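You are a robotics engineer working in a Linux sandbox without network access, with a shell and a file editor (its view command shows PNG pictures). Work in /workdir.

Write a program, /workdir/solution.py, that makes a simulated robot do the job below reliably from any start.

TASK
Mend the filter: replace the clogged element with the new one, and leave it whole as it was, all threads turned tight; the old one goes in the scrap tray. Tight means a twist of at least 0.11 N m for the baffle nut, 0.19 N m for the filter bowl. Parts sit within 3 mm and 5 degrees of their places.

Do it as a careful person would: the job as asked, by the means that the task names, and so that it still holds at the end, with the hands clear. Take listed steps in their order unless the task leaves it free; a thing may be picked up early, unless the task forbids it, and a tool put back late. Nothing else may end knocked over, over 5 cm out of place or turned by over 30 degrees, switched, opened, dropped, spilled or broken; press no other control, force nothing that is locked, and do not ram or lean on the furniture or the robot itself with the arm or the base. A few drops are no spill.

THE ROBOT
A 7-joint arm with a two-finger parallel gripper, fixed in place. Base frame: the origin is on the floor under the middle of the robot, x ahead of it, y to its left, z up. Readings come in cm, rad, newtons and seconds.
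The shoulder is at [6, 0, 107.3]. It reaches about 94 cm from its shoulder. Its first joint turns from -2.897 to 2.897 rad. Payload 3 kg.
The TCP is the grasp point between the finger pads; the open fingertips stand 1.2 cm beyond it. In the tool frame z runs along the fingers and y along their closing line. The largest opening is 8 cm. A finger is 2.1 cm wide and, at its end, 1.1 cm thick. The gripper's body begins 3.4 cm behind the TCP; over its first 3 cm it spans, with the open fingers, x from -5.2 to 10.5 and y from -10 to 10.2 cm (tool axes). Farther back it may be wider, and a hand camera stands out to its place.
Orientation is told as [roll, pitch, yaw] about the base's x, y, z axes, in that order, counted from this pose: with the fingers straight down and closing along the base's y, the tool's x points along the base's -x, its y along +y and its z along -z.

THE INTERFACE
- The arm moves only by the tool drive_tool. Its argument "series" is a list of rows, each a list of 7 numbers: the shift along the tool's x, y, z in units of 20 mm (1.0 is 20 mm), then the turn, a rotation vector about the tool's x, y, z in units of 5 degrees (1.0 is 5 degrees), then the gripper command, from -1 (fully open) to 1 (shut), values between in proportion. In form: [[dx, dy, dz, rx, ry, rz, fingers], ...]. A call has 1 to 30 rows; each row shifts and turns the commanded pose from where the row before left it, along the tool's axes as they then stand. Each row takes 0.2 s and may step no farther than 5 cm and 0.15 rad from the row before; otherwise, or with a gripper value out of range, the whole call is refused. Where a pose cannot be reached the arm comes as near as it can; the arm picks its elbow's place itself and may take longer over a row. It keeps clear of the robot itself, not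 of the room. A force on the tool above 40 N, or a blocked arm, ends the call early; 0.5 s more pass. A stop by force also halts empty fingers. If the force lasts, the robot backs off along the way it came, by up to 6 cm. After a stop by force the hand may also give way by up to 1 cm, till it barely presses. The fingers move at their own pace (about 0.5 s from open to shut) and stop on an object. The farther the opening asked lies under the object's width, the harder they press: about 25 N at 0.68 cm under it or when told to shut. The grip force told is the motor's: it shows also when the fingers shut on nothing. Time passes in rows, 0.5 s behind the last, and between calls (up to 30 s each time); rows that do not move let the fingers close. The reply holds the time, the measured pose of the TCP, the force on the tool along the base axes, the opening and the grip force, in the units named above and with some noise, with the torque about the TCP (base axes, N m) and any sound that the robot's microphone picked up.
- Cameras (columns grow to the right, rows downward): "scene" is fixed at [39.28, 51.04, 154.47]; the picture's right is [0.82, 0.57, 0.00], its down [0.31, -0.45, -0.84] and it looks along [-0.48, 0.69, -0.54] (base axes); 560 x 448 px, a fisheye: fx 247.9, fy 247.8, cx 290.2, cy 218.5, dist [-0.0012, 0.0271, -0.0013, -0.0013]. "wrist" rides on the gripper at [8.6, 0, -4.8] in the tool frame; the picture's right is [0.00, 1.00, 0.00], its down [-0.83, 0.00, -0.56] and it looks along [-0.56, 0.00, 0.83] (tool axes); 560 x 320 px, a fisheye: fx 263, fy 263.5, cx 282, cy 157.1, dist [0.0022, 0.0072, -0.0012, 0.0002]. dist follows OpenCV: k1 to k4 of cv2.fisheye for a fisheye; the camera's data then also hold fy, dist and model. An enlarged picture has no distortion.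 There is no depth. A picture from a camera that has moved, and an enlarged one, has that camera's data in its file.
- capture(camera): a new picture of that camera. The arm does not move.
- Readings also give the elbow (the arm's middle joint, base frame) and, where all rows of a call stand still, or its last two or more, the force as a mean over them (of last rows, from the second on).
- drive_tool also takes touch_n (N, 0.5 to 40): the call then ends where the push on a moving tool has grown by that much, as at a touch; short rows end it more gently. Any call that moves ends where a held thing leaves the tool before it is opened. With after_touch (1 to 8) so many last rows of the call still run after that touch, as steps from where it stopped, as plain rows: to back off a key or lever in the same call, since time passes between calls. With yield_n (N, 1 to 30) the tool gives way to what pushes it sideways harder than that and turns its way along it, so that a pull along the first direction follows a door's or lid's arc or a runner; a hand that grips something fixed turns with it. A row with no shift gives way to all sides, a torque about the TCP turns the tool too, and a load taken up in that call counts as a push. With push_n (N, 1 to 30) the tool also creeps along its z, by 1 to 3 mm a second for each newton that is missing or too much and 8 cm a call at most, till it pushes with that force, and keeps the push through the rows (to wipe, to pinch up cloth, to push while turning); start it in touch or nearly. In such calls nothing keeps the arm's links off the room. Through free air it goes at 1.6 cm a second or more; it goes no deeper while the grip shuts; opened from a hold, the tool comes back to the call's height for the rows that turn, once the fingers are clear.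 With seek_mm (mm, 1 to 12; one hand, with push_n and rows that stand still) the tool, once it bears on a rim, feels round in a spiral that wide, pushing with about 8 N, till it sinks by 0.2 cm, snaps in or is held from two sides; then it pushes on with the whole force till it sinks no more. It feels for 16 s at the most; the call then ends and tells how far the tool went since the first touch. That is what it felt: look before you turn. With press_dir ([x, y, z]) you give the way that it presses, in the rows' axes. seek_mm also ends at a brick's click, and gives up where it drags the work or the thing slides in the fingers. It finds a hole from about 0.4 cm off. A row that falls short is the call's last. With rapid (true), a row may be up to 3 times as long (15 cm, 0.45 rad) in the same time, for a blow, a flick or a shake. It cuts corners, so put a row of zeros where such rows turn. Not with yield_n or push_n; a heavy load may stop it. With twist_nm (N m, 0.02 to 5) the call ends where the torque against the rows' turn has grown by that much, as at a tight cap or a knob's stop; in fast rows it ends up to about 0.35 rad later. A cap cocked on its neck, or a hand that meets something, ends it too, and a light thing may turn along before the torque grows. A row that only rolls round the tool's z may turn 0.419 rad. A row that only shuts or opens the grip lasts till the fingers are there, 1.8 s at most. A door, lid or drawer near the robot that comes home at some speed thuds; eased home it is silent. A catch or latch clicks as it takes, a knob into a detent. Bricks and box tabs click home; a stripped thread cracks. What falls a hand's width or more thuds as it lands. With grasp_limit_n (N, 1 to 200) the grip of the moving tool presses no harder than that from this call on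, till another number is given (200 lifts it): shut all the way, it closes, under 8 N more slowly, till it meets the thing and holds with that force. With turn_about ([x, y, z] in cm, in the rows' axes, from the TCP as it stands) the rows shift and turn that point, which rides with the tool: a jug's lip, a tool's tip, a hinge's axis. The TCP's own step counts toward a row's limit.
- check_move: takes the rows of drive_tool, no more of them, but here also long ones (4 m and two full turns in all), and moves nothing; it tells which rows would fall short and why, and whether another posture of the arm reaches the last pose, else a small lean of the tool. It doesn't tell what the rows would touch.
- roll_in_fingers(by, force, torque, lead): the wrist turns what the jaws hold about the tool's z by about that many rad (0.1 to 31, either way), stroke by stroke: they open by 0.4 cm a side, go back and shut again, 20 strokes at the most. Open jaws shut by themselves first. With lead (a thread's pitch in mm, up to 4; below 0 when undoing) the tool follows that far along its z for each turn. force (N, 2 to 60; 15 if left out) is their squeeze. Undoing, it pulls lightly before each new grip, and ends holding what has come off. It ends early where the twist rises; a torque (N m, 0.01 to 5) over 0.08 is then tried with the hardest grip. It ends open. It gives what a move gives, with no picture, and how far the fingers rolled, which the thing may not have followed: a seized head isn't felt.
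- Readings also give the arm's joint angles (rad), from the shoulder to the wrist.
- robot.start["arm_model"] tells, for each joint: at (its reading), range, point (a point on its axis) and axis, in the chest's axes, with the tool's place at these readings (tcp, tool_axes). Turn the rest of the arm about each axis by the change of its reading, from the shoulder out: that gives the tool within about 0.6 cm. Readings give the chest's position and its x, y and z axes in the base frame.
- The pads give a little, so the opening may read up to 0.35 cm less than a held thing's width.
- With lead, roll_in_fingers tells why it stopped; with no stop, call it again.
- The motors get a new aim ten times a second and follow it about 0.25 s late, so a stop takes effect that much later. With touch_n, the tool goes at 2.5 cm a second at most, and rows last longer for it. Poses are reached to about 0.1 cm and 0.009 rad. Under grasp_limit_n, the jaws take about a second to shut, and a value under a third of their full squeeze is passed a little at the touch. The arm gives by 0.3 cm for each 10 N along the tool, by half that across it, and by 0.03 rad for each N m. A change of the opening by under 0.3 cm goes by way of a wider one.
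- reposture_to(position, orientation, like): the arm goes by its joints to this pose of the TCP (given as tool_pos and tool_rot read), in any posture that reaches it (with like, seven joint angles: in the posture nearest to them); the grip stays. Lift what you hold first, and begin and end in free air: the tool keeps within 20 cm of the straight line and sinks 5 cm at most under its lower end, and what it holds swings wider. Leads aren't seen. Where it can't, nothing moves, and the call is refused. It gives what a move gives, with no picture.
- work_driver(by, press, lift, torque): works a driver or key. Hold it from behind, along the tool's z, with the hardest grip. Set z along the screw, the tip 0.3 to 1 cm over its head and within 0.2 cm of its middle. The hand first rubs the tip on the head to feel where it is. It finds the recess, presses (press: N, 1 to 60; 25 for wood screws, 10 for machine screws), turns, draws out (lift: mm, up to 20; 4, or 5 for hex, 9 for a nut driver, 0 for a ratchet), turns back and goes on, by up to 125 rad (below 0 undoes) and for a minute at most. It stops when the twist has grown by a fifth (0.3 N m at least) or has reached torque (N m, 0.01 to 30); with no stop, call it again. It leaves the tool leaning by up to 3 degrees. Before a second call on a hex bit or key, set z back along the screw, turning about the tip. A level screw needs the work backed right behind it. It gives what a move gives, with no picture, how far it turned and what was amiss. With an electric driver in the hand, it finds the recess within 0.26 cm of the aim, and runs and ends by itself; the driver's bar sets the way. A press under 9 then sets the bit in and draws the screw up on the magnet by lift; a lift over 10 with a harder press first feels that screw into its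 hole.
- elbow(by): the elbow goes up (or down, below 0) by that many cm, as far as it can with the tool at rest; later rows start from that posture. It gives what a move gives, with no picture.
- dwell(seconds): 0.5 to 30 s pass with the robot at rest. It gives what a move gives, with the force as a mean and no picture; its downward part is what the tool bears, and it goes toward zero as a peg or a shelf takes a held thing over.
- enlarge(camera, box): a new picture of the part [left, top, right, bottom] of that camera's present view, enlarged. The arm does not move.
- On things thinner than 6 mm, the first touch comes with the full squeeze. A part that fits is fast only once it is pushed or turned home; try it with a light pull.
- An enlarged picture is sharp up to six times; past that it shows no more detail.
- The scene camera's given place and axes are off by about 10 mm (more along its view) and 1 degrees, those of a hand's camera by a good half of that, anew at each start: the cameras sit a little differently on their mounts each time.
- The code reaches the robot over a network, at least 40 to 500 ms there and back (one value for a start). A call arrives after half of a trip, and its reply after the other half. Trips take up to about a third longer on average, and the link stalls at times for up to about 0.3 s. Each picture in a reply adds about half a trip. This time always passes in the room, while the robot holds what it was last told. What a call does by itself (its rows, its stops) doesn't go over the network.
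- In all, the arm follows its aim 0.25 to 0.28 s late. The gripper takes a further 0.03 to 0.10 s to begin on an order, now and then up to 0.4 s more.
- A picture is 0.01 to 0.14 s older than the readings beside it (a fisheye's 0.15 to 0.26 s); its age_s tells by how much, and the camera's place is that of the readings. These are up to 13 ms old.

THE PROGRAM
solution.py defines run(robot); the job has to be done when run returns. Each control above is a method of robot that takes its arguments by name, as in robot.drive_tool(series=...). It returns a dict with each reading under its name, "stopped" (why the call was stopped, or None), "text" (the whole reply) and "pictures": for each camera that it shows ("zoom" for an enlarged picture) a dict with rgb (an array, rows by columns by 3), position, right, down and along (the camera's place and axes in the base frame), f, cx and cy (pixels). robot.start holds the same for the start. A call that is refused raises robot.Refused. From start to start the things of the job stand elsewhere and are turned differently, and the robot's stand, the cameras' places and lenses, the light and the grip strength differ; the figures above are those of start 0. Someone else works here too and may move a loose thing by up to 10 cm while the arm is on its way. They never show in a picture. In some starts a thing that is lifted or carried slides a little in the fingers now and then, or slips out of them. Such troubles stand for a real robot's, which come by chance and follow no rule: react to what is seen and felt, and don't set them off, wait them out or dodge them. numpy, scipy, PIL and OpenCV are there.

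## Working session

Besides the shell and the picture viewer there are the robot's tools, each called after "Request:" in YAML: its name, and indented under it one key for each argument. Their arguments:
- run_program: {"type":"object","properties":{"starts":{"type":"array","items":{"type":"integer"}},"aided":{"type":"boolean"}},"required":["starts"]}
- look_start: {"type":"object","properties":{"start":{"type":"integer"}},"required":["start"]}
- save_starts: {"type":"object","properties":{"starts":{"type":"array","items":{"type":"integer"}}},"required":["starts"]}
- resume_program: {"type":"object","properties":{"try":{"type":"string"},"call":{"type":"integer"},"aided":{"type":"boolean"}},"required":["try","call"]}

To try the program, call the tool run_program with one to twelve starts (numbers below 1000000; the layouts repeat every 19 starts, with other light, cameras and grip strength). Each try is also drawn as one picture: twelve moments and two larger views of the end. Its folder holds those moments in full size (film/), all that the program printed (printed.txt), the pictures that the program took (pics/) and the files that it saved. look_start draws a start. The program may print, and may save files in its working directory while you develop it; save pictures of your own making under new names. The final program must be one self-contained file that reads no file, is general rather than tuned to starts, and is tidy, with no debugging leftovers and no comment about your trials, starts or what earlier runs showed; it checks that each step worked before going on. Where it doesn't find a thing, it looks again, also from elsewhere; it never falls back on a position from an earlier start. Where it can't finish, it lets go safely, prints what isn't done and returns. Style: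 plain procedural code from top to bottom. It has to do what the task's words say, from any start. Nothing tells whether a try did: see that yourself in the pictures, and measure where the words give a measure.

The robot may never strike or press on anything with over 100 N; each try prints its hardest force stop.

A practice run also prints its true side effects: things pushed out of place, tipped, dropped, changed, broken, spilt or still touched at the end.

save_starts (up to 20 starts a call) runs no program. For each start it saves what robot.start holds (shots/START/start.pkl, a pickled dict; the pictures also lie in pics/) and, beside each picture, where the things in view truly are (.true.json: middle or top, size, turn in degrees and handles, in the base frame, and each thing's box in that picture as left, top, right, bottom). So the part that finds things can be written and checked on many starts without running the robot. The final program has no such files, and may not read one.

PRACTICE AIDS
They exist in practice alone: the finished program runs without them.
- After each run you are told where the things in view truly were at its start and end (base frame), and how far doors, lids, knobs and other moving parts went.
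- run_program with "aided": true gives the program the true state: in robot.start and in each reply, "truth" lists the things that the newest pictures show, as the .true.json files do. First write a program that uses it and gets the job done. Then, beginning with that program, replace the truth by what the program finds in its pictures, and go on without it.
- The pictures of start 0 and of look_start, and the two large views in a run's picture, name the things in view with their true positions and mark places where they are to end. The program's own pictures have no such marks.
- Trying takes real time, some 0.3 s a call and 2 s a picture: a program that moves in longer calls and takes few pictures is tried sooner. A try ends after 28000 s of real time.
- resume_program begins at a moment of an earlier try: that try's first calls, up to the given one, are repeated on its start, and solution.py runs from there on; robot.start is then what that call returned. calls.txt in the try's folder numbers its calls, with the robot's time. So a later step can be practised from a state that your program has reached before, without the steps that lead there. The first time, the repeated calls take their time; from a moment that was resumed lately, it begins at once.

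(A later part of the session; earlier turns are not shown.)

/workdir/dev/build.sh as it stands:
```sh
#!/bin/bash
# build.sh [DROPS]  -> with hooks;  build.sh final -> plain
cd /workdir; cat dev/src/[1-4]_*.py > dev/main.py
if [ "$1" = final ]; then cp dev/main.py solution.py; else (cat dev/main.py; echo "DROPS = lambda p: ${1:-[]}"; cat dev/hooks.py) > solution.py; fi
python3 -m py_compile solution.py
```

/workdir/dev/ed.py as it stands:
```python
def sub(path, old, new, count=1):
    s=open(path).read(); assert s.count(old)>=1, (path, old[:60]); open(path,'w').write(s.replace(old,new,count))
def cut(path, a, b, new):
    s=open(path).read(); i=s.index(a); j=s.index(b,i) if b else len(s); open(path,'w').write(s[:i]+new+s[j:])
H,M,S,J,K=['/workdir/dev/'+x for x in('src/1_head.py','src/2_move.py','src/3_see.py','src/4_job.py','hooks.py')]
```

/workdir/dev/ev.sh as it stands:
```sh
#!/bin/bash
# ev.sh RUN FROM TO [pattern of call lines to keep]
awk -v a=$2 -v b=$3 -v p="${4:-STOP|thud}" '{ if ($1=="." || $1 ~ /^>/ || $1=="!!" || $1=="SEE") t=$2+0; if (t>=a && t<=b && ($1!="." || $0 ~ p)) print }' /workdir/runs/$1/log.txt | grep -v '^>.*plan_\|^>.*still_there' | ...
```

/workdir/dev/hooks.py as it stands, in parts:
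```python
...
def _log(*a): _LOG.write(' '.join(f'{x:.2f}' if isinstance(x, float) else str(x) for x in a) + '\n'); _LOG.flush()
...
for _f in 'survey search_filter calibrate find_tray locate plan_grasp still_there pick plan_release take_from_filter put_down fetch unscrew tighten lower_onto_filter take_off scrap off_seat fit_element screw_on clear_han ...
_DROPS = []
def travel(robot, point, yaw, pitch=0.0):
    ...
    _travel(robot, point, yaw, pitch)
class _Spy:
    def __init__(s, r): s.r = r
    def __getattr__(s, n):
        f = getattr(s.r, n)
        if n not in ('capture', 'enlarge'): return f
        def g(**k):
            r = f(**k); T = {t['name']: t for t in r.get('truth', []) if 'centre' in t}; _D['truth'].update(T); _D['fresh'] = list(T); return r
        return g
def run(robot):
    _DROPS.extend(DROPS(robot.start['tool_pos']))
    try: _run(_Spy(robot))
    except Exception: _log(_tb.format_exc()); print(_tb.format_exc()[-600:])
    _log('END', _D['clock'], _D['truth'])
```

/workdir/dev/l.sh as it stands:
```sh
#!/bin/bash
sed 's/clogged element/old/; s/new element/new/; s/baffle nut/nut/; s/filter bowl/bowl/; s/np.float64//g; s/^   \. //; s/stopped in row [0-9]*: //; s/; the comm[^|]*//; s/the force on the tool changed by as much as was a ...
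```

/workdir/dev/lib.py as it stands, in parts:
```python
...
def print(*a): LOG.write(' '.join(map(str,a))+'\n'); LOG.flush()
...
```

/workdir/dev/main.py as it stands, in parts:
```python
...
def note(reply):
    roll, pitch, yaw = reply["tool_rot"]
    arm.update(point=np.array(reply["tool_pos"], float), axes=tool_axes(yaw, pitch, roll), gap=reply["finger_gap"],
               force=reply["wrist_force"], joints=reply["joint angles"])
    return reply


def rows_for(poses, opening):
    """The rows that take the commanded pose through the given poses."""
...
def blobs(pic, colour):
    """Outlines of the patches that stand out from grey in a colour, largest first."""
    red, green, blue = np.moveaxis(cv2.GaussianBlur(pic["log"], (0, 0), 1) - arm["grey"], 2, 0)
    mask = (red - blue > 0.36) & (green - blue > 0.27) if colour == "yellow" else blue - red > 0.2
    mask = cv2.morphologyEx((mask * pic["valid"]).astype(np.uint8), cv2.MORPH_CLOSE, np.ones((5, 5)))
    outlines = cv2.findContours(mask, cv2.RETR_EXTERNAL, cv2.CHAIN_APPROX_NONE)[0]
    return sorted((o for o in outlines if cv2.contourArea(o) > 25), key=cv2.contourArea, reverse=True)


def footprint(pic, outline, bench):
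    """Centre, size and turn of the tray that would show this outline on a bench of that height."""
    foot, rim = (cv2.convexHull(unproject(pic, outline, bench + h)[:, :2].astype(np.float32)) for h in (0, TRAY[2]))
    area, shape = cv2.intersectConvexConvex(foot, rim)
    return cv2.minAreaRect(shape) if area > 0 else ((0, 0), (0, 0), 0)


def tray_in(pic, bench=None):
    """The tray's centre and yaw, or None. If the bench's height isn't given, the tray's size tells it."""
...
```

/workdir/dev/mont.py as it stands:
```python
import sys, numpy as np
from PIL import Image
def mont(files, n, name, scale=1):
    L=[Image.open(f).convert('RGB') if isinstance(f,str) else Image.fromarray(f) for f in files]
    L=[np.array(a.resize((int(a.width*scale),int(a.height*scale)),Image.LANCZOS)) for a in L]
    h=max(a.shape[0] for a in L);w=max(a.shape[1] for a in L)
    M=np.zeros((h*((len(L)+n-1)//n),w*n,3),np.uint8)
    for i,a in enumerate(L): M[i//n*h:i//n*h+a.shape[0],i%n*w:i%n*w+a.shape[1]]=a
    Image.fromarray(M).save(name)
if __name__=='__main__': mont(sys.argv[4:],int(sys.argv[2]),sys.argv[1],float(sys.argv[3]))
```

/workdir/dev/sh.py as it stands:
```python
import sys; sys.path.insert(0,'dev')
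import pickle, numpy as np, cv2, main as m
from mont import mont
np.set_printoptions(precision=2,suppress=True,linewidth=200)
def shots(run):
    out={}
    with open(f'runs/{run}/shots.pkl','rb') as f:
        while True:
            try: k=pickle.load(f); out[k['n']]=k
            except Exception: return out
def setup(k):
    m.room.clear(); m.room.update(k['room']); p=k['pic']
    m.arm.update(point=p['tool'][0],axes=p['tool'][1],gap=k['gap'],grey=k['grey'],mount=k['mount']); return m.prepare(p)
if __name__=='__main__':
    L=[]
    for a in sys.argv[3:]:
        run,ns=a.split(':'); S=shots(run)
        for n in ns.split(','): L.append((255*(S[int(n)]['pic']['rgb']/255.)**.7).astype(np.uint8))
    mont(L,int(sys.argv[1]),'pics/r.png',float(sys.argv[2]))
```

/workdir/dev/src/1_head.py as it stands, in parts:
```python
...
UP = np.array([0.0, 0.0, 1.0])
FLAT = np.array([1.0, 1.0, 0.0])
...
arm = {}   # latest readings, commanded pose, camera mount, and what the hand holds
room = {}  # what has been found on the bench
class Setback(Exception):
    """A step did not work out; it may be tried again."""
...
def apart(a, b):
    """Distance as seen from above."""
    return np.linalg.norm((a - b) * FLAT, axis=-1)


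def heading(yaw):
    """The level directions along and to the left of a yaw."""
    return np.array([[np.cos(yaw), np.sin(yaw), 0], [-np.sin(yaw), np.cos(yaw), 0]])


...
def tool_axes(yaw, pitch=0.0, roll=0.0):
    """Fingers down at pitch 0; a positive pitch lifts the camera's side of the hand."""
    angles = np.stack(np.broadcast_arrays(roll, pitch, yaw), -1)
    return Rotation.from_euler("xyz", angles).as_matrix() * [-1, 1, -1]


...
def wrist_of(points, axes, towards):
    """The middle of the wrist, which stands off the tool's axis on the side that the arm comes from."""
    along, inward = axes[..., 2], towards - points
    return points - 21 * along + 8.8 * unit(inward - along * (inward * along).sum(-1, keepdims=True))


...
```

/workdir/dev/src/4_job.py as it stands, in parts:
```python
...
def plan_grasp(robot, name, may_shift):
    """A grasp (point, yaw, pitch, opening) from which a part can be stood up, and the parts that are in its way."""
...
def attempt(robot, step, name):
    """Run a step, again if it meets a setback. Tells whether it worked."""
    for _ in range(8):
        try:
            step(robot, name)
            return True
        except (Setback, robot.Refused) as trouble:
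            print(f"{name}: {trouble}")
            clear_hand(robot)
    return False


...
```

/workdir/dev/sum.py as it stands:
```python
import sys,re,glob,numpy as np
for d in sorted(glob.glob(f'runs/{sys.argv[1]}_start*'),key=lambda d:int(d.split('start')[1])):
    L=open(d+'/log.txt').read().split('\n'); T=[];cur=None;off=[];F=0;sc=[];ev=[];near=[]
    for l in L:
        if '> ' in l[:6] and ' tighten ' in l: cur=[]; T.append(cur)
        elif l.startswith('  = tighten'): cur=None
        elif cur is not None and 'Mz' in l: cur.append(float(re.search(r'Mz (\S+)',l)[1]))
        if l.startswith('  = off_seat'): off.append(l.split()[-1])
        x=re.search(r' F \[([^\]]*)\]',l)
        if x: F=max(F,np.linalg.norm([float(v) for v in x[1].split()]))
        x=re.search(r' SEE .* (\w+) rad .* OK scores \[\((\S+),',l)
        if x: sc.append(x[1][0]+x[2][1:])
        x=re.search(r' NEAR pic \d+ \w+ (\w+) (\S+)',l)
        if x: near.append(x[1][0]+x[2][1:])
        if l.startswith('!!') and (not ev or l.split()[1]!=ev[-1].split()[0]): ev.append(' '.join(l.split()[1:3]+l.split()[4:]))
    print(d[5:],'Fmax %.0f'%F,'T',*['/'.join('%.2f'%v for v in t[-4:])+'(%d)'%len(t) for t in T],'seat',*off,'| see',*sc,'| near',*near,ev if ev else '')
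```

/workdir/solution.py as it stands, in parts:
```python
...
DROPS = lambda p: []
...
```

Request:
run_program:
  starts: [44,45,46,47,48,49,50,51,52,53,54,55]
  aided: true

```text
start 44: the program ran to its end; ended at 707 s after 450 calls; force stops 0; side effects: none; picture: runs/021_start44/film.png
truly, at the start (base frame, cm): new element middle [42.9, 70.0, 76.0], turned -25.0 degrees; baffle nut middle [52.3, 52.3, 84.5], turned -45.0 degrees; filter bowl middle [52.3, 52.3, 84.2], turned -45.0 degrees; clogged element middle [52.3, 52.3, 81.6], turned -45.0 degrees; scrap tray top [72.1, 34.0, 74.5], turned -45.0 degrees
truly, at the end (base frame, cm): new element middle [52.3, 52.3, 81.6], turned -26.0 degrees; baffle nut middle [52.3, 52.3, 84.5], turned 112.0 degrees; filter bowl middle [52.3, 52.3, 84.2], turned 170.0 degrees; clogged element middle [72.2, 34.0, 76.5], turned -45.0 degrees; scrap tray top [72.1, 34.0, 74.5], turned -45.0 degrees; scrap tray middle [72.1, 34.0, 75.5], turned -45.0 degrees; leaflet middle [87.0, 72.3, 87.3], turned -50.0 degrees
baffle nut: the baffle nut slipped out of the fingers
The filter is mended.

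start 45: the program ran to its end; ended at 974 s after 520 calls; force stops 0; side effects: none; picture: runs/021_start45/film.png
truly, at the start (base frame, cm): new element middle [26.3, 81.5, 76.0], turned -25.0 degrees; baffle nut middle [34.6, 55.9, 84.5], turned -45.0 degrees; filter bowl middle [34.6, 55.9, 84.2], turned -45.0 degrees; clogged element middle [34.6, 55.9, 81.6], turned -45.0 degrees; scrap tray top [54.4, 37.5, 74.5], turned -45.0 degrees
truly, at the end (base frame, cm): new element middle [34.6, 55.8, 81.6], turned -25.0 degrees; baffle nut middle [34.6, 55.9, 84.5], turned 78.0 degrees; filter bowl middle [34.6, 55.9, 84.2], turned 169.0 degrees; clogged element middle [54.5, 37.5, 76.5], turned 18.0 degrees; scrap tray top [54.4, 37.5, 74.5], turned -45.0 degrees; scrap tray middle [54.4, 37.5, 75.5], turned -45.0 degrees
clogged element: the clogged element slipped out of the fingers
The filter is mended.

start 46: the program ran to its end; ended at 617 s after 427 calls; force stops 0; side effects: none; picture: runs/021_start46/film.png
truly, at the start (base frame, cm): new element middle [28.0, 70.6, 76.0], turned 136.0 degrees; baffle nut middle [38.2, 59.4, 84.5], turned -45.0 degrees; filter bowl middle [38.2, 59.4, 84.2], turned -45.0 degrees; clogged element middle [38.2, 59.4, 81.6], turned -45.0 degrees; scrap tray top [58.0, 41.0, 74.5], turned -45.0 degrees
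truly, at the end (base frame, cm): new element middle [38.2, 59.4, 81.6], turned 136.0 degrees; baffle nut middle [38.2, 59.4, 84.5], turned 70.0 degrees; filter bowl middle [38.2, 59.4, 84.2], turned 170.0 degrees; clogged element middle [58.2, 40.9, 76.5], turned -45.0 degrees; scrap tray top [58.0, 41.0, 74.5], turned -45.0 degrees; scrap tray middle [58.0, 41.0, 75.5], turned -45.0 degrees; leaflet middle [60.6, 77.6, 87.3], turned -57.0 degrees
The filter is mended.

start 47: the program ran to its end; ended at 639 s after 433 calls; force stops 0; side effects: none; picture: runs/021_start47/film.png
truly, at the start (base frame, cm): new element middle [32.8, 68.5, 76.0], turned 131.0 degrees; baffle nut middle [41.7, 55.9, 84.5], turned -45.0 degrees; filter bowl middle [41.7, 55.9, 84.2], turned -45.0 degrees; clogged element middle [41.7, 55.9, 81.6], turned -45.0 degrees; scrap tray top [61.5, 37.5, 74.5], turned -45.0 degrees
truly, at the end (base frame, cm): new element middle [41.7, 55.9, 81.6], turned 131.0 degrees; baffle nut middle [41.7, 55.9, 84.5], turned 65.0 degrees; filter bowl middle [41.7, 55.9, 84.2], turned 166.0 degrees; clogged element middle [61.5, 37.6, 76.5], turned -45.0 degrees; scrap tray top [61.5, 37.5, 74.5], turned -45.0 degrees; scrap tray middle [61.5, 37.5, 75.5], turned -45.0 degrees
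The filter is mended.

start 48: the program ran to its end; ended at 765 s after 440 calls; force stops 0; side effects: none; picture: runs/021_start48/film.png
truly, at the start (base frame, cm): new element middle [19.6, 61.9, 76.0], turned 95.0 degrees; baffle nut middle [41.7, 62.9, 84.5], turned -45.0 degrees; filter bowl middle [41.7, 62.9, 84.2], turned -45.0 degrees; clogged element middle [41.7, 62.9, 81.6], turned -45.0 degrees; scrap tray top [61.5, 44.6, 74.5], turned -45.0 degrees
truly, at the end (base frame, cm): new element middle [41.7, 62.9, 81.6], turned 93.0 degrees; baffle nut middle [41.7, 62.9, 84.5], turned -55.0 degrees; filter bowl middle [41.7, 62.9, 84.2], turned 169.0 degrees; clogged element middle [61.6, 44.7, 76.5], turned -45.0 degrees; scrap tray top [61.5, 44.6, 74.5], turned -45.0 degrees; scrap tray middle [61.5, 44.6, 75.5], turned -45.0 degrees; leaflet middle [68.3, 74.3, 87.3], turned -37.0 degrees
The filter is mended.

start 49: the program ran to its end; ended at 687 s after 456 calls; force stops 0; side effects: none; picture: runs/021_start49/film.png
truly, at the start (base frame, cm): new element middle [35.8, 47.8, 76.0], turned 178.0 degrees; baffle nut middle [45.3, 52.3, 84.5], turned -45.0 degrees; filter bowl middle [45.3, 52.3, 84.2], turned -45.0 degrees; clogged element middle [45.3, 52.3, 81.6], turned -45.0 degrees; scrap tray top [65.1, 33.9, 74.5], turned -45.0 degrees; scrap tray middle [65.1, 33.9, 75.5], turned -45.0 degrees
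truly, at the end (base frame, cm): new element middle [45.3, 52.3, 81.6], turned 178.0 degrees; baffle nut middle [45.3, 52.3, 84.5], turned 7.0 degrees; filter bowl middle [45.3, 52.3, 84.2], turned 171.0 degrees; clogged element middle [65.1, 33.9, 76.5], turned -45.0 degrees; scrap tray top [65.1, 33.9, 74.5], turned -45.0 degrees; scrap tray middle [65.1, 33.9, 75.5], turned -45.0 degrees
baffle nut: the baffle nut slipped out of the fingers
The filter is mended.

start 50: the program ran to its end; ended at 807 s after 467 calls; force stops 0; side effects: none; picture: runs/021_start50/film.png
truly, at the start (base frame, cm): new element middle [55.8, 61.2, 76.0], turned 10.0 degrees; baffle nut middle [48.8, 48.8, 84.5], turned -45.0 degrees; filter bowl middle [48.8, 48.8, 84.2], turned -45.0 degrees; clogged element middle [48.8, 48.8, 81.6], turned -45.0 degrees; scrap tray top [68.6, 30.4, 74.5], turned -45.0 degrees
truly, at the end (base frame, cm): new element middle [48.7, 48.8, 81.6], turned 9.0 degrees; baffle nut middle [48.8, 48.8, 84.5], turned 137.0 degrees; filter bowl middle [48.8, 48.8, 84.2], turned 170.0 degrees; clogged element middle [68.6, 30.5, 76.5], turned -45.0 degrees; scrap tray top [68.6, 30.4, 74.5], turned -45.0 degrees; scrap tray middle [68.6, 30.4, 75.5], turned -45.0 degrees; leaflet middle [77.3, 65.1, 87.3], turned -55.0 degrees
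The filter is mended.

start 51: the program ran to its end; ended at 650 s after 442 calls; force stops 0; side effects: none; picture: runs/021_start51/film.png
truly, at the start (base frame, cm): new element middle [40.8, 58.9, 76.0], turned 87.0 degrees; baffle nut middle [41.7, 48.8, 84.5], turned -45.0 degrees; filter bowl middle [41.7, 48.8, 84.2], turned -45.0 degrees; clogged element middle [41.7, 48.8, 81.6], turned -45.0 degrees; scrap tray top [61.5, 30.4, 74.5], turned -45.0 degrees
truly, at the end (base frame, cm): new element middle [41.7, 48.8, 81.6], turned 87.0 degrees; baffle nut middle [41.7, 48.8, 84.5], turned 113.0 degrees; filter bowl middle [41.7, 48.8, 84.2], turned 170.0 degrees; clogged element middle [61.5, 30.3, 76.5], turned -46.0 degrees; scrap tray top [61.5, 30.4, 74.5], turned -45.0 degrees; scrap tray middle [61.5, 30.4, 75.5], turned -45.0 degrees
The filter is mended.

start 52: the program ran to its end; ended at 686 s after 438 calls; force stops 0; side effects: none; picture: runs/021_start52/film.png
truly, at the start (base frame, cm): new element middle [30.1, 68.9, 76.0], turned -9.0 degrees; baffle nut middle [45.2, 52.3, 84.5], turned -45.0 degrees; filter bowl middle [45.2, 52.3, 84.2], turned -45.0 degrees; clogged element middle [45.2, 52.3, 81.6], turned -45.0 degrees; scrap tray top [65.0, 34.0, 74.5], turned -45.0 degrees
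truly, at the end (base frame, cm): new element middle [45.3, 52.4, 81.6], turned -9.0 degrees; baffle nut middle [45.2, 52.3, 84.5], turned 64.0 degrees; filter bowl middle [45.2, 52.3, 84.2], turned 170.0 degrees; clogged element middle [65.0, 34.0, 76.5], turned -46.0 degrees; scrap tray top [65.0, 34.0, 74.5], turned -45.0 degrees; scrap tray middle [65.0, 34.0, 75.5], turned -45.0 degrees; leaflet middle [70.6, 60.8, 87.3], turned -36.0 degrees
The filter is mended.

start 53: the program ran to its end; ended at 665 s after 464 calls; force stops 0; side effects: none; picture: runs/021_start53/film.png
truly, at the start (base frame, cm): new element middle [23.2, 72.7, 76.0], turned -103.0 degrees; baffle nut middle [34.6, 55.9, 84.5], turned -45.0 degrees; filter bowl middle [34.6, 55.9, 84.2], turned -45.0 degrees; clogged element middle [34.6, 55.9, 81.6], turned -45.0 degrees; scrap tray top [54.4, 37.5, 74.5], turned -45.0 degrees
truly, at the end (base frame, cm): new element middle [34.6, 55.9, 81.6], turned -103.0 degrees; baffle nut middle [34.6, 55.9, 84.5], turned 28.0 degrees; filter bowl middle [34.6, 55.9, 84.2], turned 163.0 degrees; clogged element middle [54.5, 37.5, 76.5], turned -44.0 degrees; scrap tray top [54.4, 37.5, 74.5], turned -45.0 degrees; scrap tray middle [54.4, 37.5, 75.5], turned -45.0 degrees; leaflet middle [54.7, 75.0, 87.3], turned -59.0 degrees
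The filter is mended.

start 54: the program ran to its end; ended at 488 s after 380 calls; force stops 0; side effects: none; picture: runs/021_start54/film.png
truly, at the start (base frame, cm): new element middle [35.8, 81.9, 76.0], turned -84.0 degrees; baffle nut middle [41.7, 62.9, 84.5], turned -45.0 degrees; filter bowl middle [41.7, 62.9, 84.2], turned -45.0 degrees; clogged element middle [41.7, 62.9, 81.6], turned -45.0 degrees; scrap tray top [61.5, 44.5, 74.5], turned -45.0 degrees
truly, at the end (base frame, cm): new element middle [42.5, 89.0, 76.0], turned -82.0 degrees; baffle nut middle [30.6, 57.5, 74.9], turned -88.0 degrees; filter bowl middle [41.7, 45.9, 78.6], turned 19.0 degrees; clogged element middle [61.7, 44.6, 76.5], turned -45.0 degrees; scrap tray top [61.5, 44.5, 74.5], turned -45.0 degrees; scrap tray middle [61.5, 44.5, 75.5], turned -45.0 degrees; leaflet middle [74.9, 83.5, 87.3], turned -41.0 degrees
new element: there is no way to grasp the new element where it lies
new element: there is no way to grasp the new element where it lies
new element: there is no way to grasp the new element where it lies
new element: there is no way to grasp the new element where it lies
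new element: there is no way to grasp the new element where it lies
new element: there is no way to grasp the new element where it lies
new element: there is no way to grasp the new element where it lies
new element: there is no way to grasp the new element where it lies
Not done: put the new element in; screw the baffle nut tight; screw the bowl tight

start 55: the program ran to its end; ended at 799 s after 457 calls; force stops 0; side effects: none; picture: runs/021_start55/film.png
truly, at the start (base frame, cm): new element middle [43.3, 71.3, 76.0], turned 143.0 degrees; baffle nut middle [48.8, 55.9, 84.5], turned -45.0 degrees; filter bowl middle [48.8, 55.9, 84.2], turned -45.0 degrees; clogged element middle [48.8, 55.9, 81.6], turned -45.0 degrees; scrap tray top [68.6, 37.5, 74.5], turned -45.0 degrees
truly, at the end (base frame, cm): new element middle [48.8, 55.8, 81.6], turned 143.0 degrees; baffle nut middle [48.8, 55.9, 84.5], turned -173.0 degrees; filter bowl middle [48.8, 55.9, 84.2], turned 166.0 degrees; clogged element middle [68.6, 37.4, 76.5], turned -45.0 degrees; scrap tray top [68.6, 37.5, 74.5], turned -45.0 degrees; scrap tray middle [68.6, 37.5, 75.5], turned -45.0 degrees; leaflet middle [76.0, 73.0, 87.3], turned -29.0 degrees
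The filter is mended.
```

```bash
cd /workdir && python3 dev/sum.py 021 | cut -c1-330; grep -n "SEE.*new elem\|NEAR.*new\|plan_grasp (\|still_there [TF]" runs/021_start54/log.txt | bash dev/l.sh | cut -c1-220 | head -12; bash dev/ev.sh 021_start54 330 385 "." | head -50
```

```text
021_start44 Fmax 9 T 0.09/0.18/0.20/0.18(5) 0.26/0.33/0.32/0.34(6) seat 0.10 | see e.81 e.87 n.8 e.76 e.89 n.8 b.8 e.77 | near e.71 n.75 b.72 ['316.00 put_down the baffle nut slipped out of the fingers']
021_start45 Fmax 10 T 0.09/0.00/0.12/0.21(14) 0.25/0.32/0.30/0.31(6) seat 0.14 | see e.73 e.85 e.86 e.77 e.79 e.79 e.79 e.76 e.86 n.83 b.79 e.75 | near e.49 e.50 e.72 n.80 b.71 ['435.00 put_down the clogged element slipped out of the fingers']
021_start46 Fmax 9 T 0.21/0.21/0.21(3) 0.17/0.29/0.28/0.36(5) seat 0.10 | see e.8 e.86 e.7 e.87 n.78 b.79 e.7 | near e.74 n.79 b.70 
021_start47 Fmax 9 T 0.18/0.11/0.24/0.23(8) 0.27/0.32/0.36/0.33(7) seat 0.08 | see e.76 e.84 e.68 e.85 n.73 b.79 e.69 | near e.69 n.78 b.71 
021_start48 Fmax 9 T 0.19/0.15/0.21/0.28(5) 0.23/0.29/0.29/0.34(6) seat 0.13 | see e.84 e.87 e.73 e.87 n.75 b.79 e.73 | near e.71 n.77 b.69 
021_start49 Fmax 10 T 0.24/0.18/0.17/0.28(4) 0.26/0.33/0.34/0.35(7) seat 0.10 | see e.62 e.78 e.62 e.82 n.69 n.7 b.79 e.64 | near e.67 n.75 n.78 b.69 ['415.90 lower_onto_filter the baffle nut slipped out of the fingers']
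021_start50 Fmax 17 T 0.16/0.19/0.15/0.25(8) 0.23/0.29/0.35/0.36(6) seat 0.06 | see e.89 e.88 e.76 e.9 n.82 b.81 e.76 | near e.68 n.78 b.72 
021_start51 Fmax 9 T 0.17/0.08/0.21/0.30(9) 0.31/0.26/0.29/0.30(4) seat 0.13 | see e.88 e.89 e.67 e.87 n.79 b.8 e.66 | near e.76 n.74 b.70 
021_start52 Fmax 9 T 0.16/0.21/0.23/0.19(7) 0.26/0.30/0.35/0.30(5) seat 0.09 | see e.8 e.9 e.64 e.9 n.81 b.81 e.67 | near e.76 n.79 b.72 
021_start53 Fmax 21 T 0.12/0.14/0.21/0.19(10) 0.19/0.28/0.28/0.33(5) seat 0.07 | see e.71 e.83 e.68 e.83 n.72 n.79 n.74 b.79 e.68 | near e.74 n.00 n.77 b.70 
021_start54 Fmax 9 T seat | see e.85 e.86 e.77 e.89 e.89 e.88 e.9 e.9 e.9 e.89 e.89 e.89 e.88 e.76 | near e.06 ['420.80 plan_grasp there is no way to grasp the new element where it lies', '428.70 plan_grasp there is no way to grasp the new element where it lies', '436.50 plan_grasp there is no way to grasp the new element where 
021_start55 Fmax 10 T 0.17/0.18/0.18/0.24(8) 0.26/0.37/0.27/0.73(9) seat 0.10 | see e.78 e.85 e.68 e.86 n.75 n.75 n.75 b.81 e.67 | near e.63 n.00 n.78 b.71 
30: SEE 50.00 pic 11 new rad 3 cpu 0.12 NONE scores []
31: SEE 50.00 pic 11 new rad 35 cpu 6.32 NONE scores [(0.29, 90), (0.29, 90), (0.25, 90), (0.25, 90)] at [36.17 81.58 75.38] yaw 71.46 err [ 0.37 -0.32 -0.62] true tilt 0 -84.00
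35: SEE 62.80 pic 12 new rad 3 cpu 0.10 NONE scores []
36: SEE 62.80 pic 12 new rad 35 cpu 4.67 OK scores [(0.85, 0), (0.85, 0), (0.84, 0), (0.84, 0)] at [36.08 81.88 76. ] yaw 0.00 err [ 0.28 -0.02 -0. ] true tilt 0 -84.00
40: SEE 73.70 pic 13 new rad 3 cpu 0.51 OK scores [(0.86, 0), (0.51, 90)] at [35.95 81.9 76. ] yaw 0.00 err [ 0.15 -0. -0. ] true tilt 0 -84.00
258: SEE 396.60 pic 17 new rad 3 cpu 0.42 OK scores [(0.89, 0), (0.33, 90)] at [35.83 81.8 76. ] yaw 0.00 err [ 0.03 -0.1 -0. ] true tilt 0 -84.00
260: = plan_grasp ((array([35.83, 81.8 , 77.1 ]), (1.22), (-0.54), (4.52)), [])
267: NEAR pic 18 new 0.06 err [-5.38 -7.41 -0. ]
268: = still_there False
274: SEE 410.80 pic 19 new rad 3 cpu 0.11 NONE scores []
275: SEE 410.80 pic 19 new rad 35 cpu 5.28 OK scores [(0.89, 0), (0.89, 0), (0.89, 0), (0.89, 0)] at [42.5 88.84 76. ] yaw 0.00 err [-0. -0.16 -0. ] true tilt 0 -82.00
279: SEE 420.80 pic 20 new rad 3 cpu 0.42 OK scores [(0.88, 0), (0.32, 90)] at [42.51 88.82 76. ] yaw 0.00 err [ 0.01 -0.18 -0. ] true tilt 0 -82.00
334.70 follow<travel<travel p [30.23 57.28 78.35] r [-0. -0. 0.78] F [-0.6 0. -0.3] g 2.31 26.20 q [0.21 0.57 0.25] | off [-0.06 -0.03 1.05] tilt 4 yaw -88.00
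337.30 put_down p [30.51 57.41 76.12] r [ 0. -0. 0.78] F [-0.1 -0.3 0.6] g 2.31 26.20 q [0.22 0.54 0.24] STOP touch| off [ 0.02 -0. 1.12] tilt 3 yaw -88.00
339.20 set_fingers<put_down<take_off p [30.51 57.41 76.12] r [ 0. -0. 0.78] F [-0.3 0.8 0.2] g 2.91 0.10 q [0.22 0.54 0.24] 
340.70 set_fingers<put_down<take_off p [30.51 57.41 76.12] r [ 0. -0. 0.78] F [-0.3 -0.6 -0.6] g 4.53 0.10 q [0.22 0.54 0.24] 
341.60 put_down p [30.49 57.01 79.89] r [ 0. -0. 0.78] F [-0.2 0. 0.1] g 4.53 0.10 q [0.2 0.59 0.25] 
> 341.60 take_off old
>> 341.60 find_tray
343.30 travel p [30.11 57.44 94.8 ] r [ 0. -0. 0.78] F [-0.5 0. -0.8] g 4.53 0.10 q [0.1 0.87 0.32] 
346.40 follow<travel<travel p [59.58 43.29 94.78] r [0. 0. 0.68] F [-0.4 0.5 0. ] g 4.53 0.10 q [ 0.23 1. -0.13] 
347.40 look<look<find_tray p [59.64 43.26 94.74] r [0. 0. 0.67] F [-0.4 -0.5 0.8] g 4.53 0.00 q [ 0.23 1. -0.13] 
>> 347.40 take_from_filter old
350.50 follow<travel<travel p [41.97 63.18 94.5 ] r [-0. 0. 1.05] F [ 0.1 -0.2 -0.6] g 4.53 0.10 q [ 0.15 1.07 -0.08] 
351.60 travel p [41.96 62.98 88.8 ] r [0. 0. 1.05] F [-0.1 0.2 0.3] g 4.53 0.00 q [ 0.16 0.96 -0.08] 
352.90 set_fingers<reach_for_fitted<take_from_filter p [41.9 62.95 88.73] r [0. 0. 1.05] F [-0.3 0.1 0.1] g 4.80 0.00 q [ 0.16 0.96 -0.08] 
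353.80 settle p [41.66 62.91 86.78] r [0. 0. 1.05] F [0.2 0. 0.4] g 4.80 0.00 q [ 0.16 0.93 -0.08] 
357.30 reach_for_fitted p [41.55 62.85 82.49] r [0. 0. 1.05] F [-0.4 0. -0.5] g 4.80 0.00 q [ 0.16 0.86 -0.08] 
358.80 set_fingers<regrip<take_from_filter p [41.55 62.85 82.49] r [0. 0. 1.05] F [-0.5 -1. 0. ] g 4.39 0.10 q [ 0.16 0.86 -0.08] 
359.80 spin<regrip<take_from_filter p [41.66 62.81 82.48] r [0. 0. 1.05] F [ 0.4 -0.2 0.5] g 4.39 0.10 q [ 0.16 0.86 -0.09] 
360.70 settle p [41.66 62.96 82.58] r [0. 0. 1.05] F [0.2 0.4 0. ] g 4.39 0.10 q [ 0.16 0.87 -0.08] 
362.60 set_fingers<take_hold<regrip p [41.66 62.96 82.56] r [0. 0. 1.05] F [-0.6 0.5 -0.3] g 2.66 25.80 q [ 0.16 0.87 -0.08] 
367.80 take_from_filter p [41.7 62.87 89.2 ] r [0. 0. 1.05] F [-0.8 -0.3 -0.8] g 2.66 25.80 q [ 0.16 0.97 -0.08] | off [-0.03 0.01 1. ] tilt 0 yaw -45.00
>> 367.80 put_down
 = plan_release (([61.57, 44.51, 77.51]), 1.05, 0.0, 0.0, 1.56)
372.30 follow<travel<travel p [61.68 44.74 79.99] r [0. 0. 1.05] F [ 0. -0.1 -0.2] g 2.66 25.90 q [ 0.22 0.81 -0.49] | off [-0.06 0.01 0.99] tilt 0 yaw -45.00
375.40 put_down p [61.66 44.58 77.46] r [0. 0. 1.05] F [ 0.4 0.6 -0.2] g 2.66 25.80 q [ 0.22 0.78 -0.49] STOP touch| off [-0.04 -0.02 0.96] tilt 0 yaw -45.00
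376.90 set_fingers<put_down<take_off p [61.67 44.59 77.46] r [0. 0. 1.05] F [ 0.6 0.8 -0.8] g 3.27 0.10 q [ 0.22 0.78 -0.49] 
378.40 set_fingers<put_down<take_off p [61.67 44.59 77.46] r [0. 0. 1.05] F [ 0.1 -0.1 0.7] g 4.85 0.00 q [ 0.22 0.78 -0.49] 
379.20 put_down p [61.68 44.6 81.4 ] r [0. 0. 1.05] F [-0.6 0.4 -0.6] g 4.85 0.00 q [ 0.2 0.83 -0.49] 
> 379.20 scrap old
>> 379.20 find_tray
381.00 travel p [61.85 44.53 94.53] r [0. 0. 1.05] F [-1.1 -0.2 -0.4] g 4.85 0.10 q [ 0.15 1.04 -0.46] 
382.70 follow<travel<travel p [59.5 43.45 94.45] r [ 0. -0. 0.68] F [-1.2 -0.1 0. ] g 4.85 0.10 q [ 0.2 0.98 -0.11] 
383.60 look<look<find_tray p [59.53 43.47 94.49] r [ 0. -0. 0.68] F [ 0.1 -1.1 -0.1] g 4.85 0.10 q [ 0.2 0.99 -0.11] 
>> 383.60 locate old
```

```bash
cd /workdir && bash dev/ev.sh 021_start45 425 600 | head -40; python3 - <<'EOF'
import re,glob,numpy as np
for d in sorted(glob.glob('runs/021_*')+glob.glob('runs/020_*')):
    for l in open(d+'/log.txt'):
        x=re.search(r' F \[([^\]]*)\]',l)
        if x and np.linalg.norm([float(v) for v in x[1].split()])>13: print(d[5:],*l.split()[1:3],x[1],re.search(r' g (\S+)',l)[1])
EOF
```

```text
>> 430.00 put_down
 = plan_release (([54.47, 37.47, 77.57]), 1.09, 0.00, 0.0, 1.59)
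435.00 follow<travel<travel p [52.72 39.01 80.45] r [0. 0. 1.09] F [ 1.3 -0.8 -1.1] g 0.01 14.20 q [ 0.4 0.61 -0.66] STOP the held thing left the tool| off [-2.18 7.56 4.44] tilt 0 yaw -42.00
!! 435.00 put_down Setback the old slipped out of the fingers
!! 435.00 take_off Setback the old slipped out of the fingers
> 435.00 clear_hand
> 447.90 take_off old
>> 447.90 locate old
 SEE 454.30 pic 15 old rad 3 NONE scores [(0.0, 0)] at [47.91 35.86 79.98] yaw 0.00 err [ 0.91 -8.54 3.98] true tilt 0 -42.00
 SEE 454.30 pic 15 old rad 35 OK scores [(0.86, 0), (0.86, 0), (0.86, 0), (0.43, 90)] at [47.09 44.31 76.03] yaw 0.00 err [ 0.09 -0.09 0.03] true tilt 0 -42.00
 SEE 463.00 pic 16 old rad 3 OK scores [(0.77, 0), (0.46, 90)] at [47.01 44.27 76.03] yaw 0.00 err [ 0.01 -0.13 0.03] true tilt 0 -42.00
> 463.00 scrap old
>> 463.00 find_tray
>> 489.70 locate old
 SEE 499.30 pic 21 old rad 3 OK scores [(0.79, 0), (0.45, 90)] at [47.03 44.32 76.03] yaw 0.00 err [ 0.03 -0.08 0.03] true tilt 0 -42.00
>> 499.30 pick old
>>> 499.30 locate old
 SEE 504.90 pic 22 old rad 3 OK scores [(0.79, 0), (0.45, 90)] at [47.05 44.28 76.03] yaw 0.00 err [ 0.05 -0.12 0.03] true tilt 0 -42.00
 = plan_grasp ((([47.05, 44.28, 77.13]), -0.74, 0.36, 4.58), [])
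 NEAR pic 23 old 0.49 err [ 0.08 -0.04 0.03]
 = still_there False
>>> 516.40 locate old
 SEE 526.40 pic 24 old rad 3 OK scores [(0.79, 0), (0.45, 90)] at [47.06 44.34 76.03] yaw 0.00 err [ 0.06 -0.06 0.03] true tilt 0 -42.00
 = plan_grasp ((([47.06, 44.34, 77.13]), -0.74, 0.36, 4.58), [])
 NEAR pic 25 old 0.50 err [ 0.04 -0.04 0.03]
 = still_there False
>> 547.60 put_down
 = plan_release (([54.45, 37.49, 77.79]), 0.29, 0.35, 1.49e-08, 1.51)
556.30 put_down p [54.5 37.55 77.76] r [-0. 0.36 0.29] F [ 0.1 -0.3 0.5] g 2.72 29.00 q [0.52 1.15 0.04] STOP touch| off [-0.43 -0.05 1.19] tilt 0 yaw 18.00
>> 561.00 find_tray
>> 566.40 locate old
 SEE 572.90 pic 27 old rad 3 OK scores [(0.76, 0), (0.31, 90)] at [54.43 37.41 76.58] yaw 0.00 err [-0.07 -0.09 0.08] true tilt 0 18.00
> 572.90 fit_element new
>> 572.90 fetch new
>>> 572.90 pick new
>>>> 572.90 locate new
 SEE 584.00 pic 28 new rad 3 OK scores [(0.86, 0), (0.33, 90)] at [26.37 81.36 76.03] yaw 0.00 err [ 0.07 -0.14 0.03] true tilt 0 -25.00
 = plan_grasp ((([26.37, 81.36, 77.13]), 1.58, -0.54, 4.57), [])
 NEAR pic 29 new 0.72 err [ 0.11 -0.08 0.03]
 = still_there True
020_start36 481.60 follow<move<is_fast  9.4 10.8 -9.5 2.36
020_start38 306.90 follow<move<is_fast   1.5   1.1 -13.3 2.29
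020_start41 575.60 follow<move<is_fast  9.6  7.8 -8.7 4.83
020_start43 909.40 spin<screw_on<attempt  -7.7 -10.5   4.9 4.83
021_start50 728.00 follow<move<is_fast 13.1  7.8 -6.8 4.84
021_start53 446.90 follow<move<is_fast 13.   2.8 -3.6 2.29
021_start53 447.70 follow<move<is_fast 11.5  3.  -7.5 2.29
021_start53 448.50 follow<move<is_fast 19.   3.  -8.3 2.29
```

```bash
cd /workdir && python3 dev/sh.py 2 1.0 021_start45:17,18,19,20 && cat > dev/t10.py <<'EOF'
from sh import *
S=shots('021_start45')
for n in (17,18,19,20):
    pic=setup(S[n]); print(n,S[n]['by'],[(np.round(m.footprint(pic,o,74.0)[1],1),round(cv2.contourArea(o))) for o in m.blobs(pic,'yellow')[:3]])
EOF
python3 dev/t10.py
```

```text
17 find_tray [(array([11.8, 19.5]), 18623), (array([0, 0]), 76), (array([0.3, 1.2]), 43)]
18 find_tray [(array([11.8, 19.1]), 7571), (array([0.3, 0.1]), 48), (array([0, 0]), 42)]
19 find_tray [(array([12.1, 19.4]), 7634)]
20 find_tray [(array([12.2, 15.8]), 5506), (array([0.5, 1. ]), 42)]
```

View /workdir/pics/r.png

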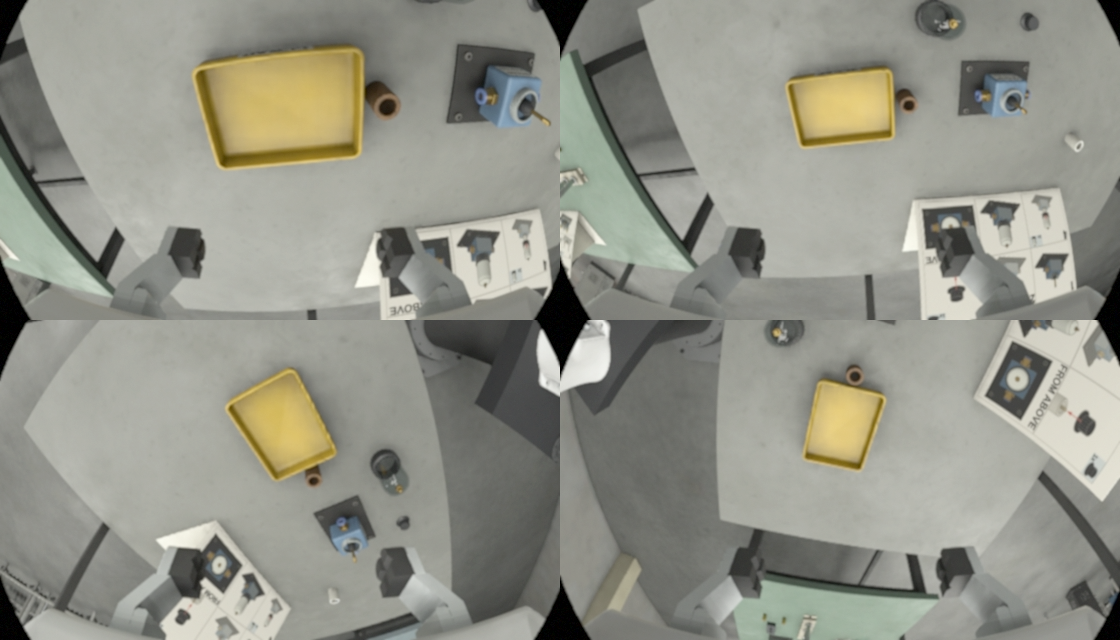

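```bash
cd /workdir && cat > dev/t10.py <<'EOF'
from sh import *
import glob
old_blobs=m.blobs
def mk(ratio):
    def blobs(pic, colour):
        red, green, blue = np.moveaxis(cv2.GaussianBlur(pic["log"], (0, 0), 1) - m.arm["grey"], 2, 0)
        mask = (red - blue > 0.36) & (green - blue > 0.27) & (green-blue>ratio*(red-blue))
        mask = cv2.morphologyEx((mask * pic["valid"]).astype(np.uint8), cv2.MORPH_CLOSE, np.ones((5, 5)))
        outlines = cv2.findContours(mask, cv2.RETR_EXTERNAL, cv2.CHAIN_APPROX_NONE)[0]
        return sorted((o for o in outlines if cv2.contourArea(o) > 25), key=cv2.contourArea, reverse=True)
    return blobs
R=(0,0.55,0.62,0.68,0.74); res={r:[] for r in R}; hue=[]
for d in sorted(glob.glob('runs/02[01]_*')+glob.glob('runs/01[67]_*')):
    S=shots(d[5:]); h=[]
    for n,k in S.items():
        if k['by'] not in('find_tray','survey') and not (k['by']=='search_filter' and k['pic'].get('model')=='fisheye'): continue
        t=k['truth'].get('scrap tray')
        if t is None: continue
        pic=setup(k)
        for r in R:
            m.blobs=mk(r); x=m.tray_in(pic,74.0)
            res[r].append((k['by'],np.nan if x is None else m.apart(x[0],np.array(t['centre']))))
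        if k['by']=='find_tray' and not h:
            o=old_blobs(pic,'yellow')[0][:,0]; mask=np.zeros(pic['valid'].shape,np.uint8); cv2.fillPoly(mask,[o],1); mask=cv2.erode(mask,np.ones((3,3)))>0
            s=(cv2.GaussianBlur(pic["log"], (0, 0), 1) - m.arm["grey"])[mask]; q=(s[:,1]-s[:,2])/(s[:,0]-s[:,2]); h=[np.percentile(q,[1,50])]; hue.append(h[0])
print('tray hue ratio p1 min/max',np.min(hue,0),np.max(hue,0))
for r in R:
    for by in('search_filter','survey','find_tray'):
        e=np.array([x for b,x in res[r] if b==by]); print(r,by,len(e),'none',np.isnan(e).sum(),'err mean %.2f max %.2f'%(np.nanmean(e),np.nanmax(e)))
EOF
python3 dev/t10.py
```

```text
tray hue ratio p1 min/max [0.69 0.76] [0.73 0.78]
0 search_filter 47 none 0 err mean 0.69 max 1.52
0 survey 44 none 0 err mean 0.21 max 0.44
0 find_tray 156 none 3 err mean 0.06 max 0.15
0.55 search_filter 47 none 0 err mean 0.69 max 1.52
0.55 survey 44 none 0 err mean 0.21 max 0.44
0.55 find_tray 156 none 1 err mean 0.07 max 0.67
0.62 search_filter 47 none 0 err mean 0.69 max 1.52
0.62 survey 44 none 0 err mean 0.21 max 0.44
0.62 find_tray 156 none 0 err mean 0.06 max 0.18
0.68 search_filter 47 none 0 err mean 0.69 max 1.52
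0.68 survey 44 none 0 err mean 0.21 max 0.44
0.68 find_tray 156 none 0 err mean 0.06 max 0.15
0.74 search_filter 47 none 0 err mean 0.69 max 1.50
0.74 survey 44 none 0 err mean 0.19 max 0.42
0.74 find_tray 156 none 0 err mean 0.06 max 0.15
```

```bash
cd /workdir/dev && cat > /tmp/e.py <<'EOF'
from ed import *
sub(S,'''    mask = (red - blue > 0.36) & (green - blue > 0.27) if colour == "yellow" else blue - red > 0.2
''','''    yellow = (red - blue > 0.36) & (green - blue > np.maximum(0.27, 0.64 * (red - blue)))
    mask = yellow if colour == "yellow" else blue - red > 0.2
''')
EOF
PYTHONPATH=. python3 /tmp/e.py && cd .. && bash dev/build.sh && cat > dev/t11.py <<'EOF'
from sh import *
class R:
    def check_move(s,**k): return {}
S=shots('021_start54'); setup(S[20]); room=m.room
m.arm.update(aim=(room['base']+30*m.UP,m.tool_axes(1.2)),opening=8,held=None)
for r in np.arange(84,94,1.):
    room['parts'][m.NEW]=(m.SHOULDER*m.FLAT+r*m.heading(1.25)[0]+room['base']*m.UP,m.UP)
    try:
        (p,y,pi,o),b=m.plan_grasp(R(),m.NEW,True); print(r,p,round(y-1.25,2),round(pi,2),'stretch %.1f'%np.linalg.norm(m.wrist_of(p[None],m.tool_axes(y,pi)[None],m.SHOULDER)-m.SHOULDER), 'dist %.1f'%np.linalg.norm(p-m.SHOULDER))
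    except m.Setback as e: print(r,e)
EOF
python3 dev/t11.py; grep -c "check_move" runs/021_start54/calls.txt; grep -n "check_move" runs/020_start35/calls.txt | sed -n '20,50p' | cut -c1-140
```

```text
84.0 [32.49 79.71 77.1 ] 0.26 -0.54 stretch 68.0 dist 89.3
85.0 [32.8  80.66 77.1 ] 0.0 -0.54 stretch 68.7 dist 90.2
86.0 [33.12 81.61 77.1 ] 0.0 -0.54 stretch 69.7 dist 91.1
87.0 [33.43 82.56 77.1 ] 0.0 -0.54 stretch 70.7 dist 92.1
88.0 [33.75 83.51 77.1 ] 0.0 -0.54 stretch 71.6 dist 93.0
89.0 [34.06 84.46 77.1 ] 0.0 -0.54 stretch 72.6 dist 94.0
90.0 [34.38 85.41 77.1 ] 3.14 0.63 stretch 72.9 dist 94.9
91.0 there is no way to grasp the new element where it lies
92.0 there is no way to grasp the new element where it lies
93.0 there is no way to grasp the new element where it lies
79
131:131 209.1 s check_move
132:132 209.1 s check_move
138:138 232.3 s check_move
143:143 246.0 s check_move
163:163 288.9 s check_move
259:259 440.4 s check_move
265:265 453.6 s check_move
281:281 479.3 s check_move
287:287 489.5 s check_move
293:293 495.1 s check_move
299:299 499.6 s check_move
300:300 499.7 s check_move
301:301 499.8 s check_move
306:306 506.5 s check_move
317:317 523.4 s check_move
326:326 542.4 s check_move
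331:331 546.8 s check_move
336:336 552.9 s check_move
341:341 559.1 s check_move
424:424 700.7 s check_move
429:429 706.8 s check_move
488:488 801.2 s check_move
494:494 808.7 s check_move
```

```bash
cd /workdir/dev && cat > /tmp/e.py <<'EOF'
from ed import *
cut(K,'_DROPS = []','class _Spy','''_DROPS = []; _follow = follow; _rng = [None]
def follow(robot, poses, touch=None):
    h = arm['held']; f = _sys._getframe(1)
    if h and f.f_code.co_name == 'travel' and (h['name'], f.f_back.f_code.co_name) in _DROPS:
        _DROPS.remove((h['name'], f.f_back.f_code.co_name)); k = int(_rng[0].integers(0, len(poses)))
        poses = (poses + [poses[-1]] * 3)[:k + 3]
        while len(poses) > 30: _follow(robot, poses[:20]); poses = poses[20:]; k -= 20
        rows = rows_for(poses, 0)
        for r in rows[k:]: r[6] = float(1 - (arm['gap'] + .8) / 4)
        _log('DROP', h['name'], f.f_back.f_code.co_name, 'at', heading(room['yaw']) @ (poses[k][0] - room['base']), 'height', float((poses[k][0] + poses[k][1] @ h['foot'] - room['base'])[2]))
        note(robot.drive_tool(series=rows)); arm['aim'] = arm['point'], arm['axes']; arm['gap'] = 0
        name, arm['held'] = h['name'], None
        room['parts'][name] = arm['point'] * FLAT + room['base'] * UP, UP
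        raise Setback('dropped for practice')
    return _follow(robot, poses, touch)
''')
sub(K,"    _DROPS.extend(DROPS(robot.start['tool_pos']))","    _DROPS.extend(DROPS(robot.start['tool_pos'])); _rng[0] = np.random.default_rng(int(robot.start['pictures']['wrist']['rgb'].sum()) % 100000)")
sub(J,'''        except (Setback, robot.Refused) as trouble:
            print(f"{name}: {trouble}")''','''        except (Setback, robot.Refused) as trouble:
            print(f"{name}: {trouble}")''')
sub(K,"class _Spy:","_print = print\ndef print(s):\n    if 'practice' not in s and s != _D.get('last'): _print(s)\n    _D['last'] = s\nclass _Spy:")
EOF
PYTHONPATH=. python3 /tmp/e.py && cd .. && bash dev/build.sh "[(n,'put_down') for n in (BOWL,NUT,OLD)]+[(n,'lower_onto_filter') for n in (NEW,NUT,BOWL)]"
```

```text
(no output)
```

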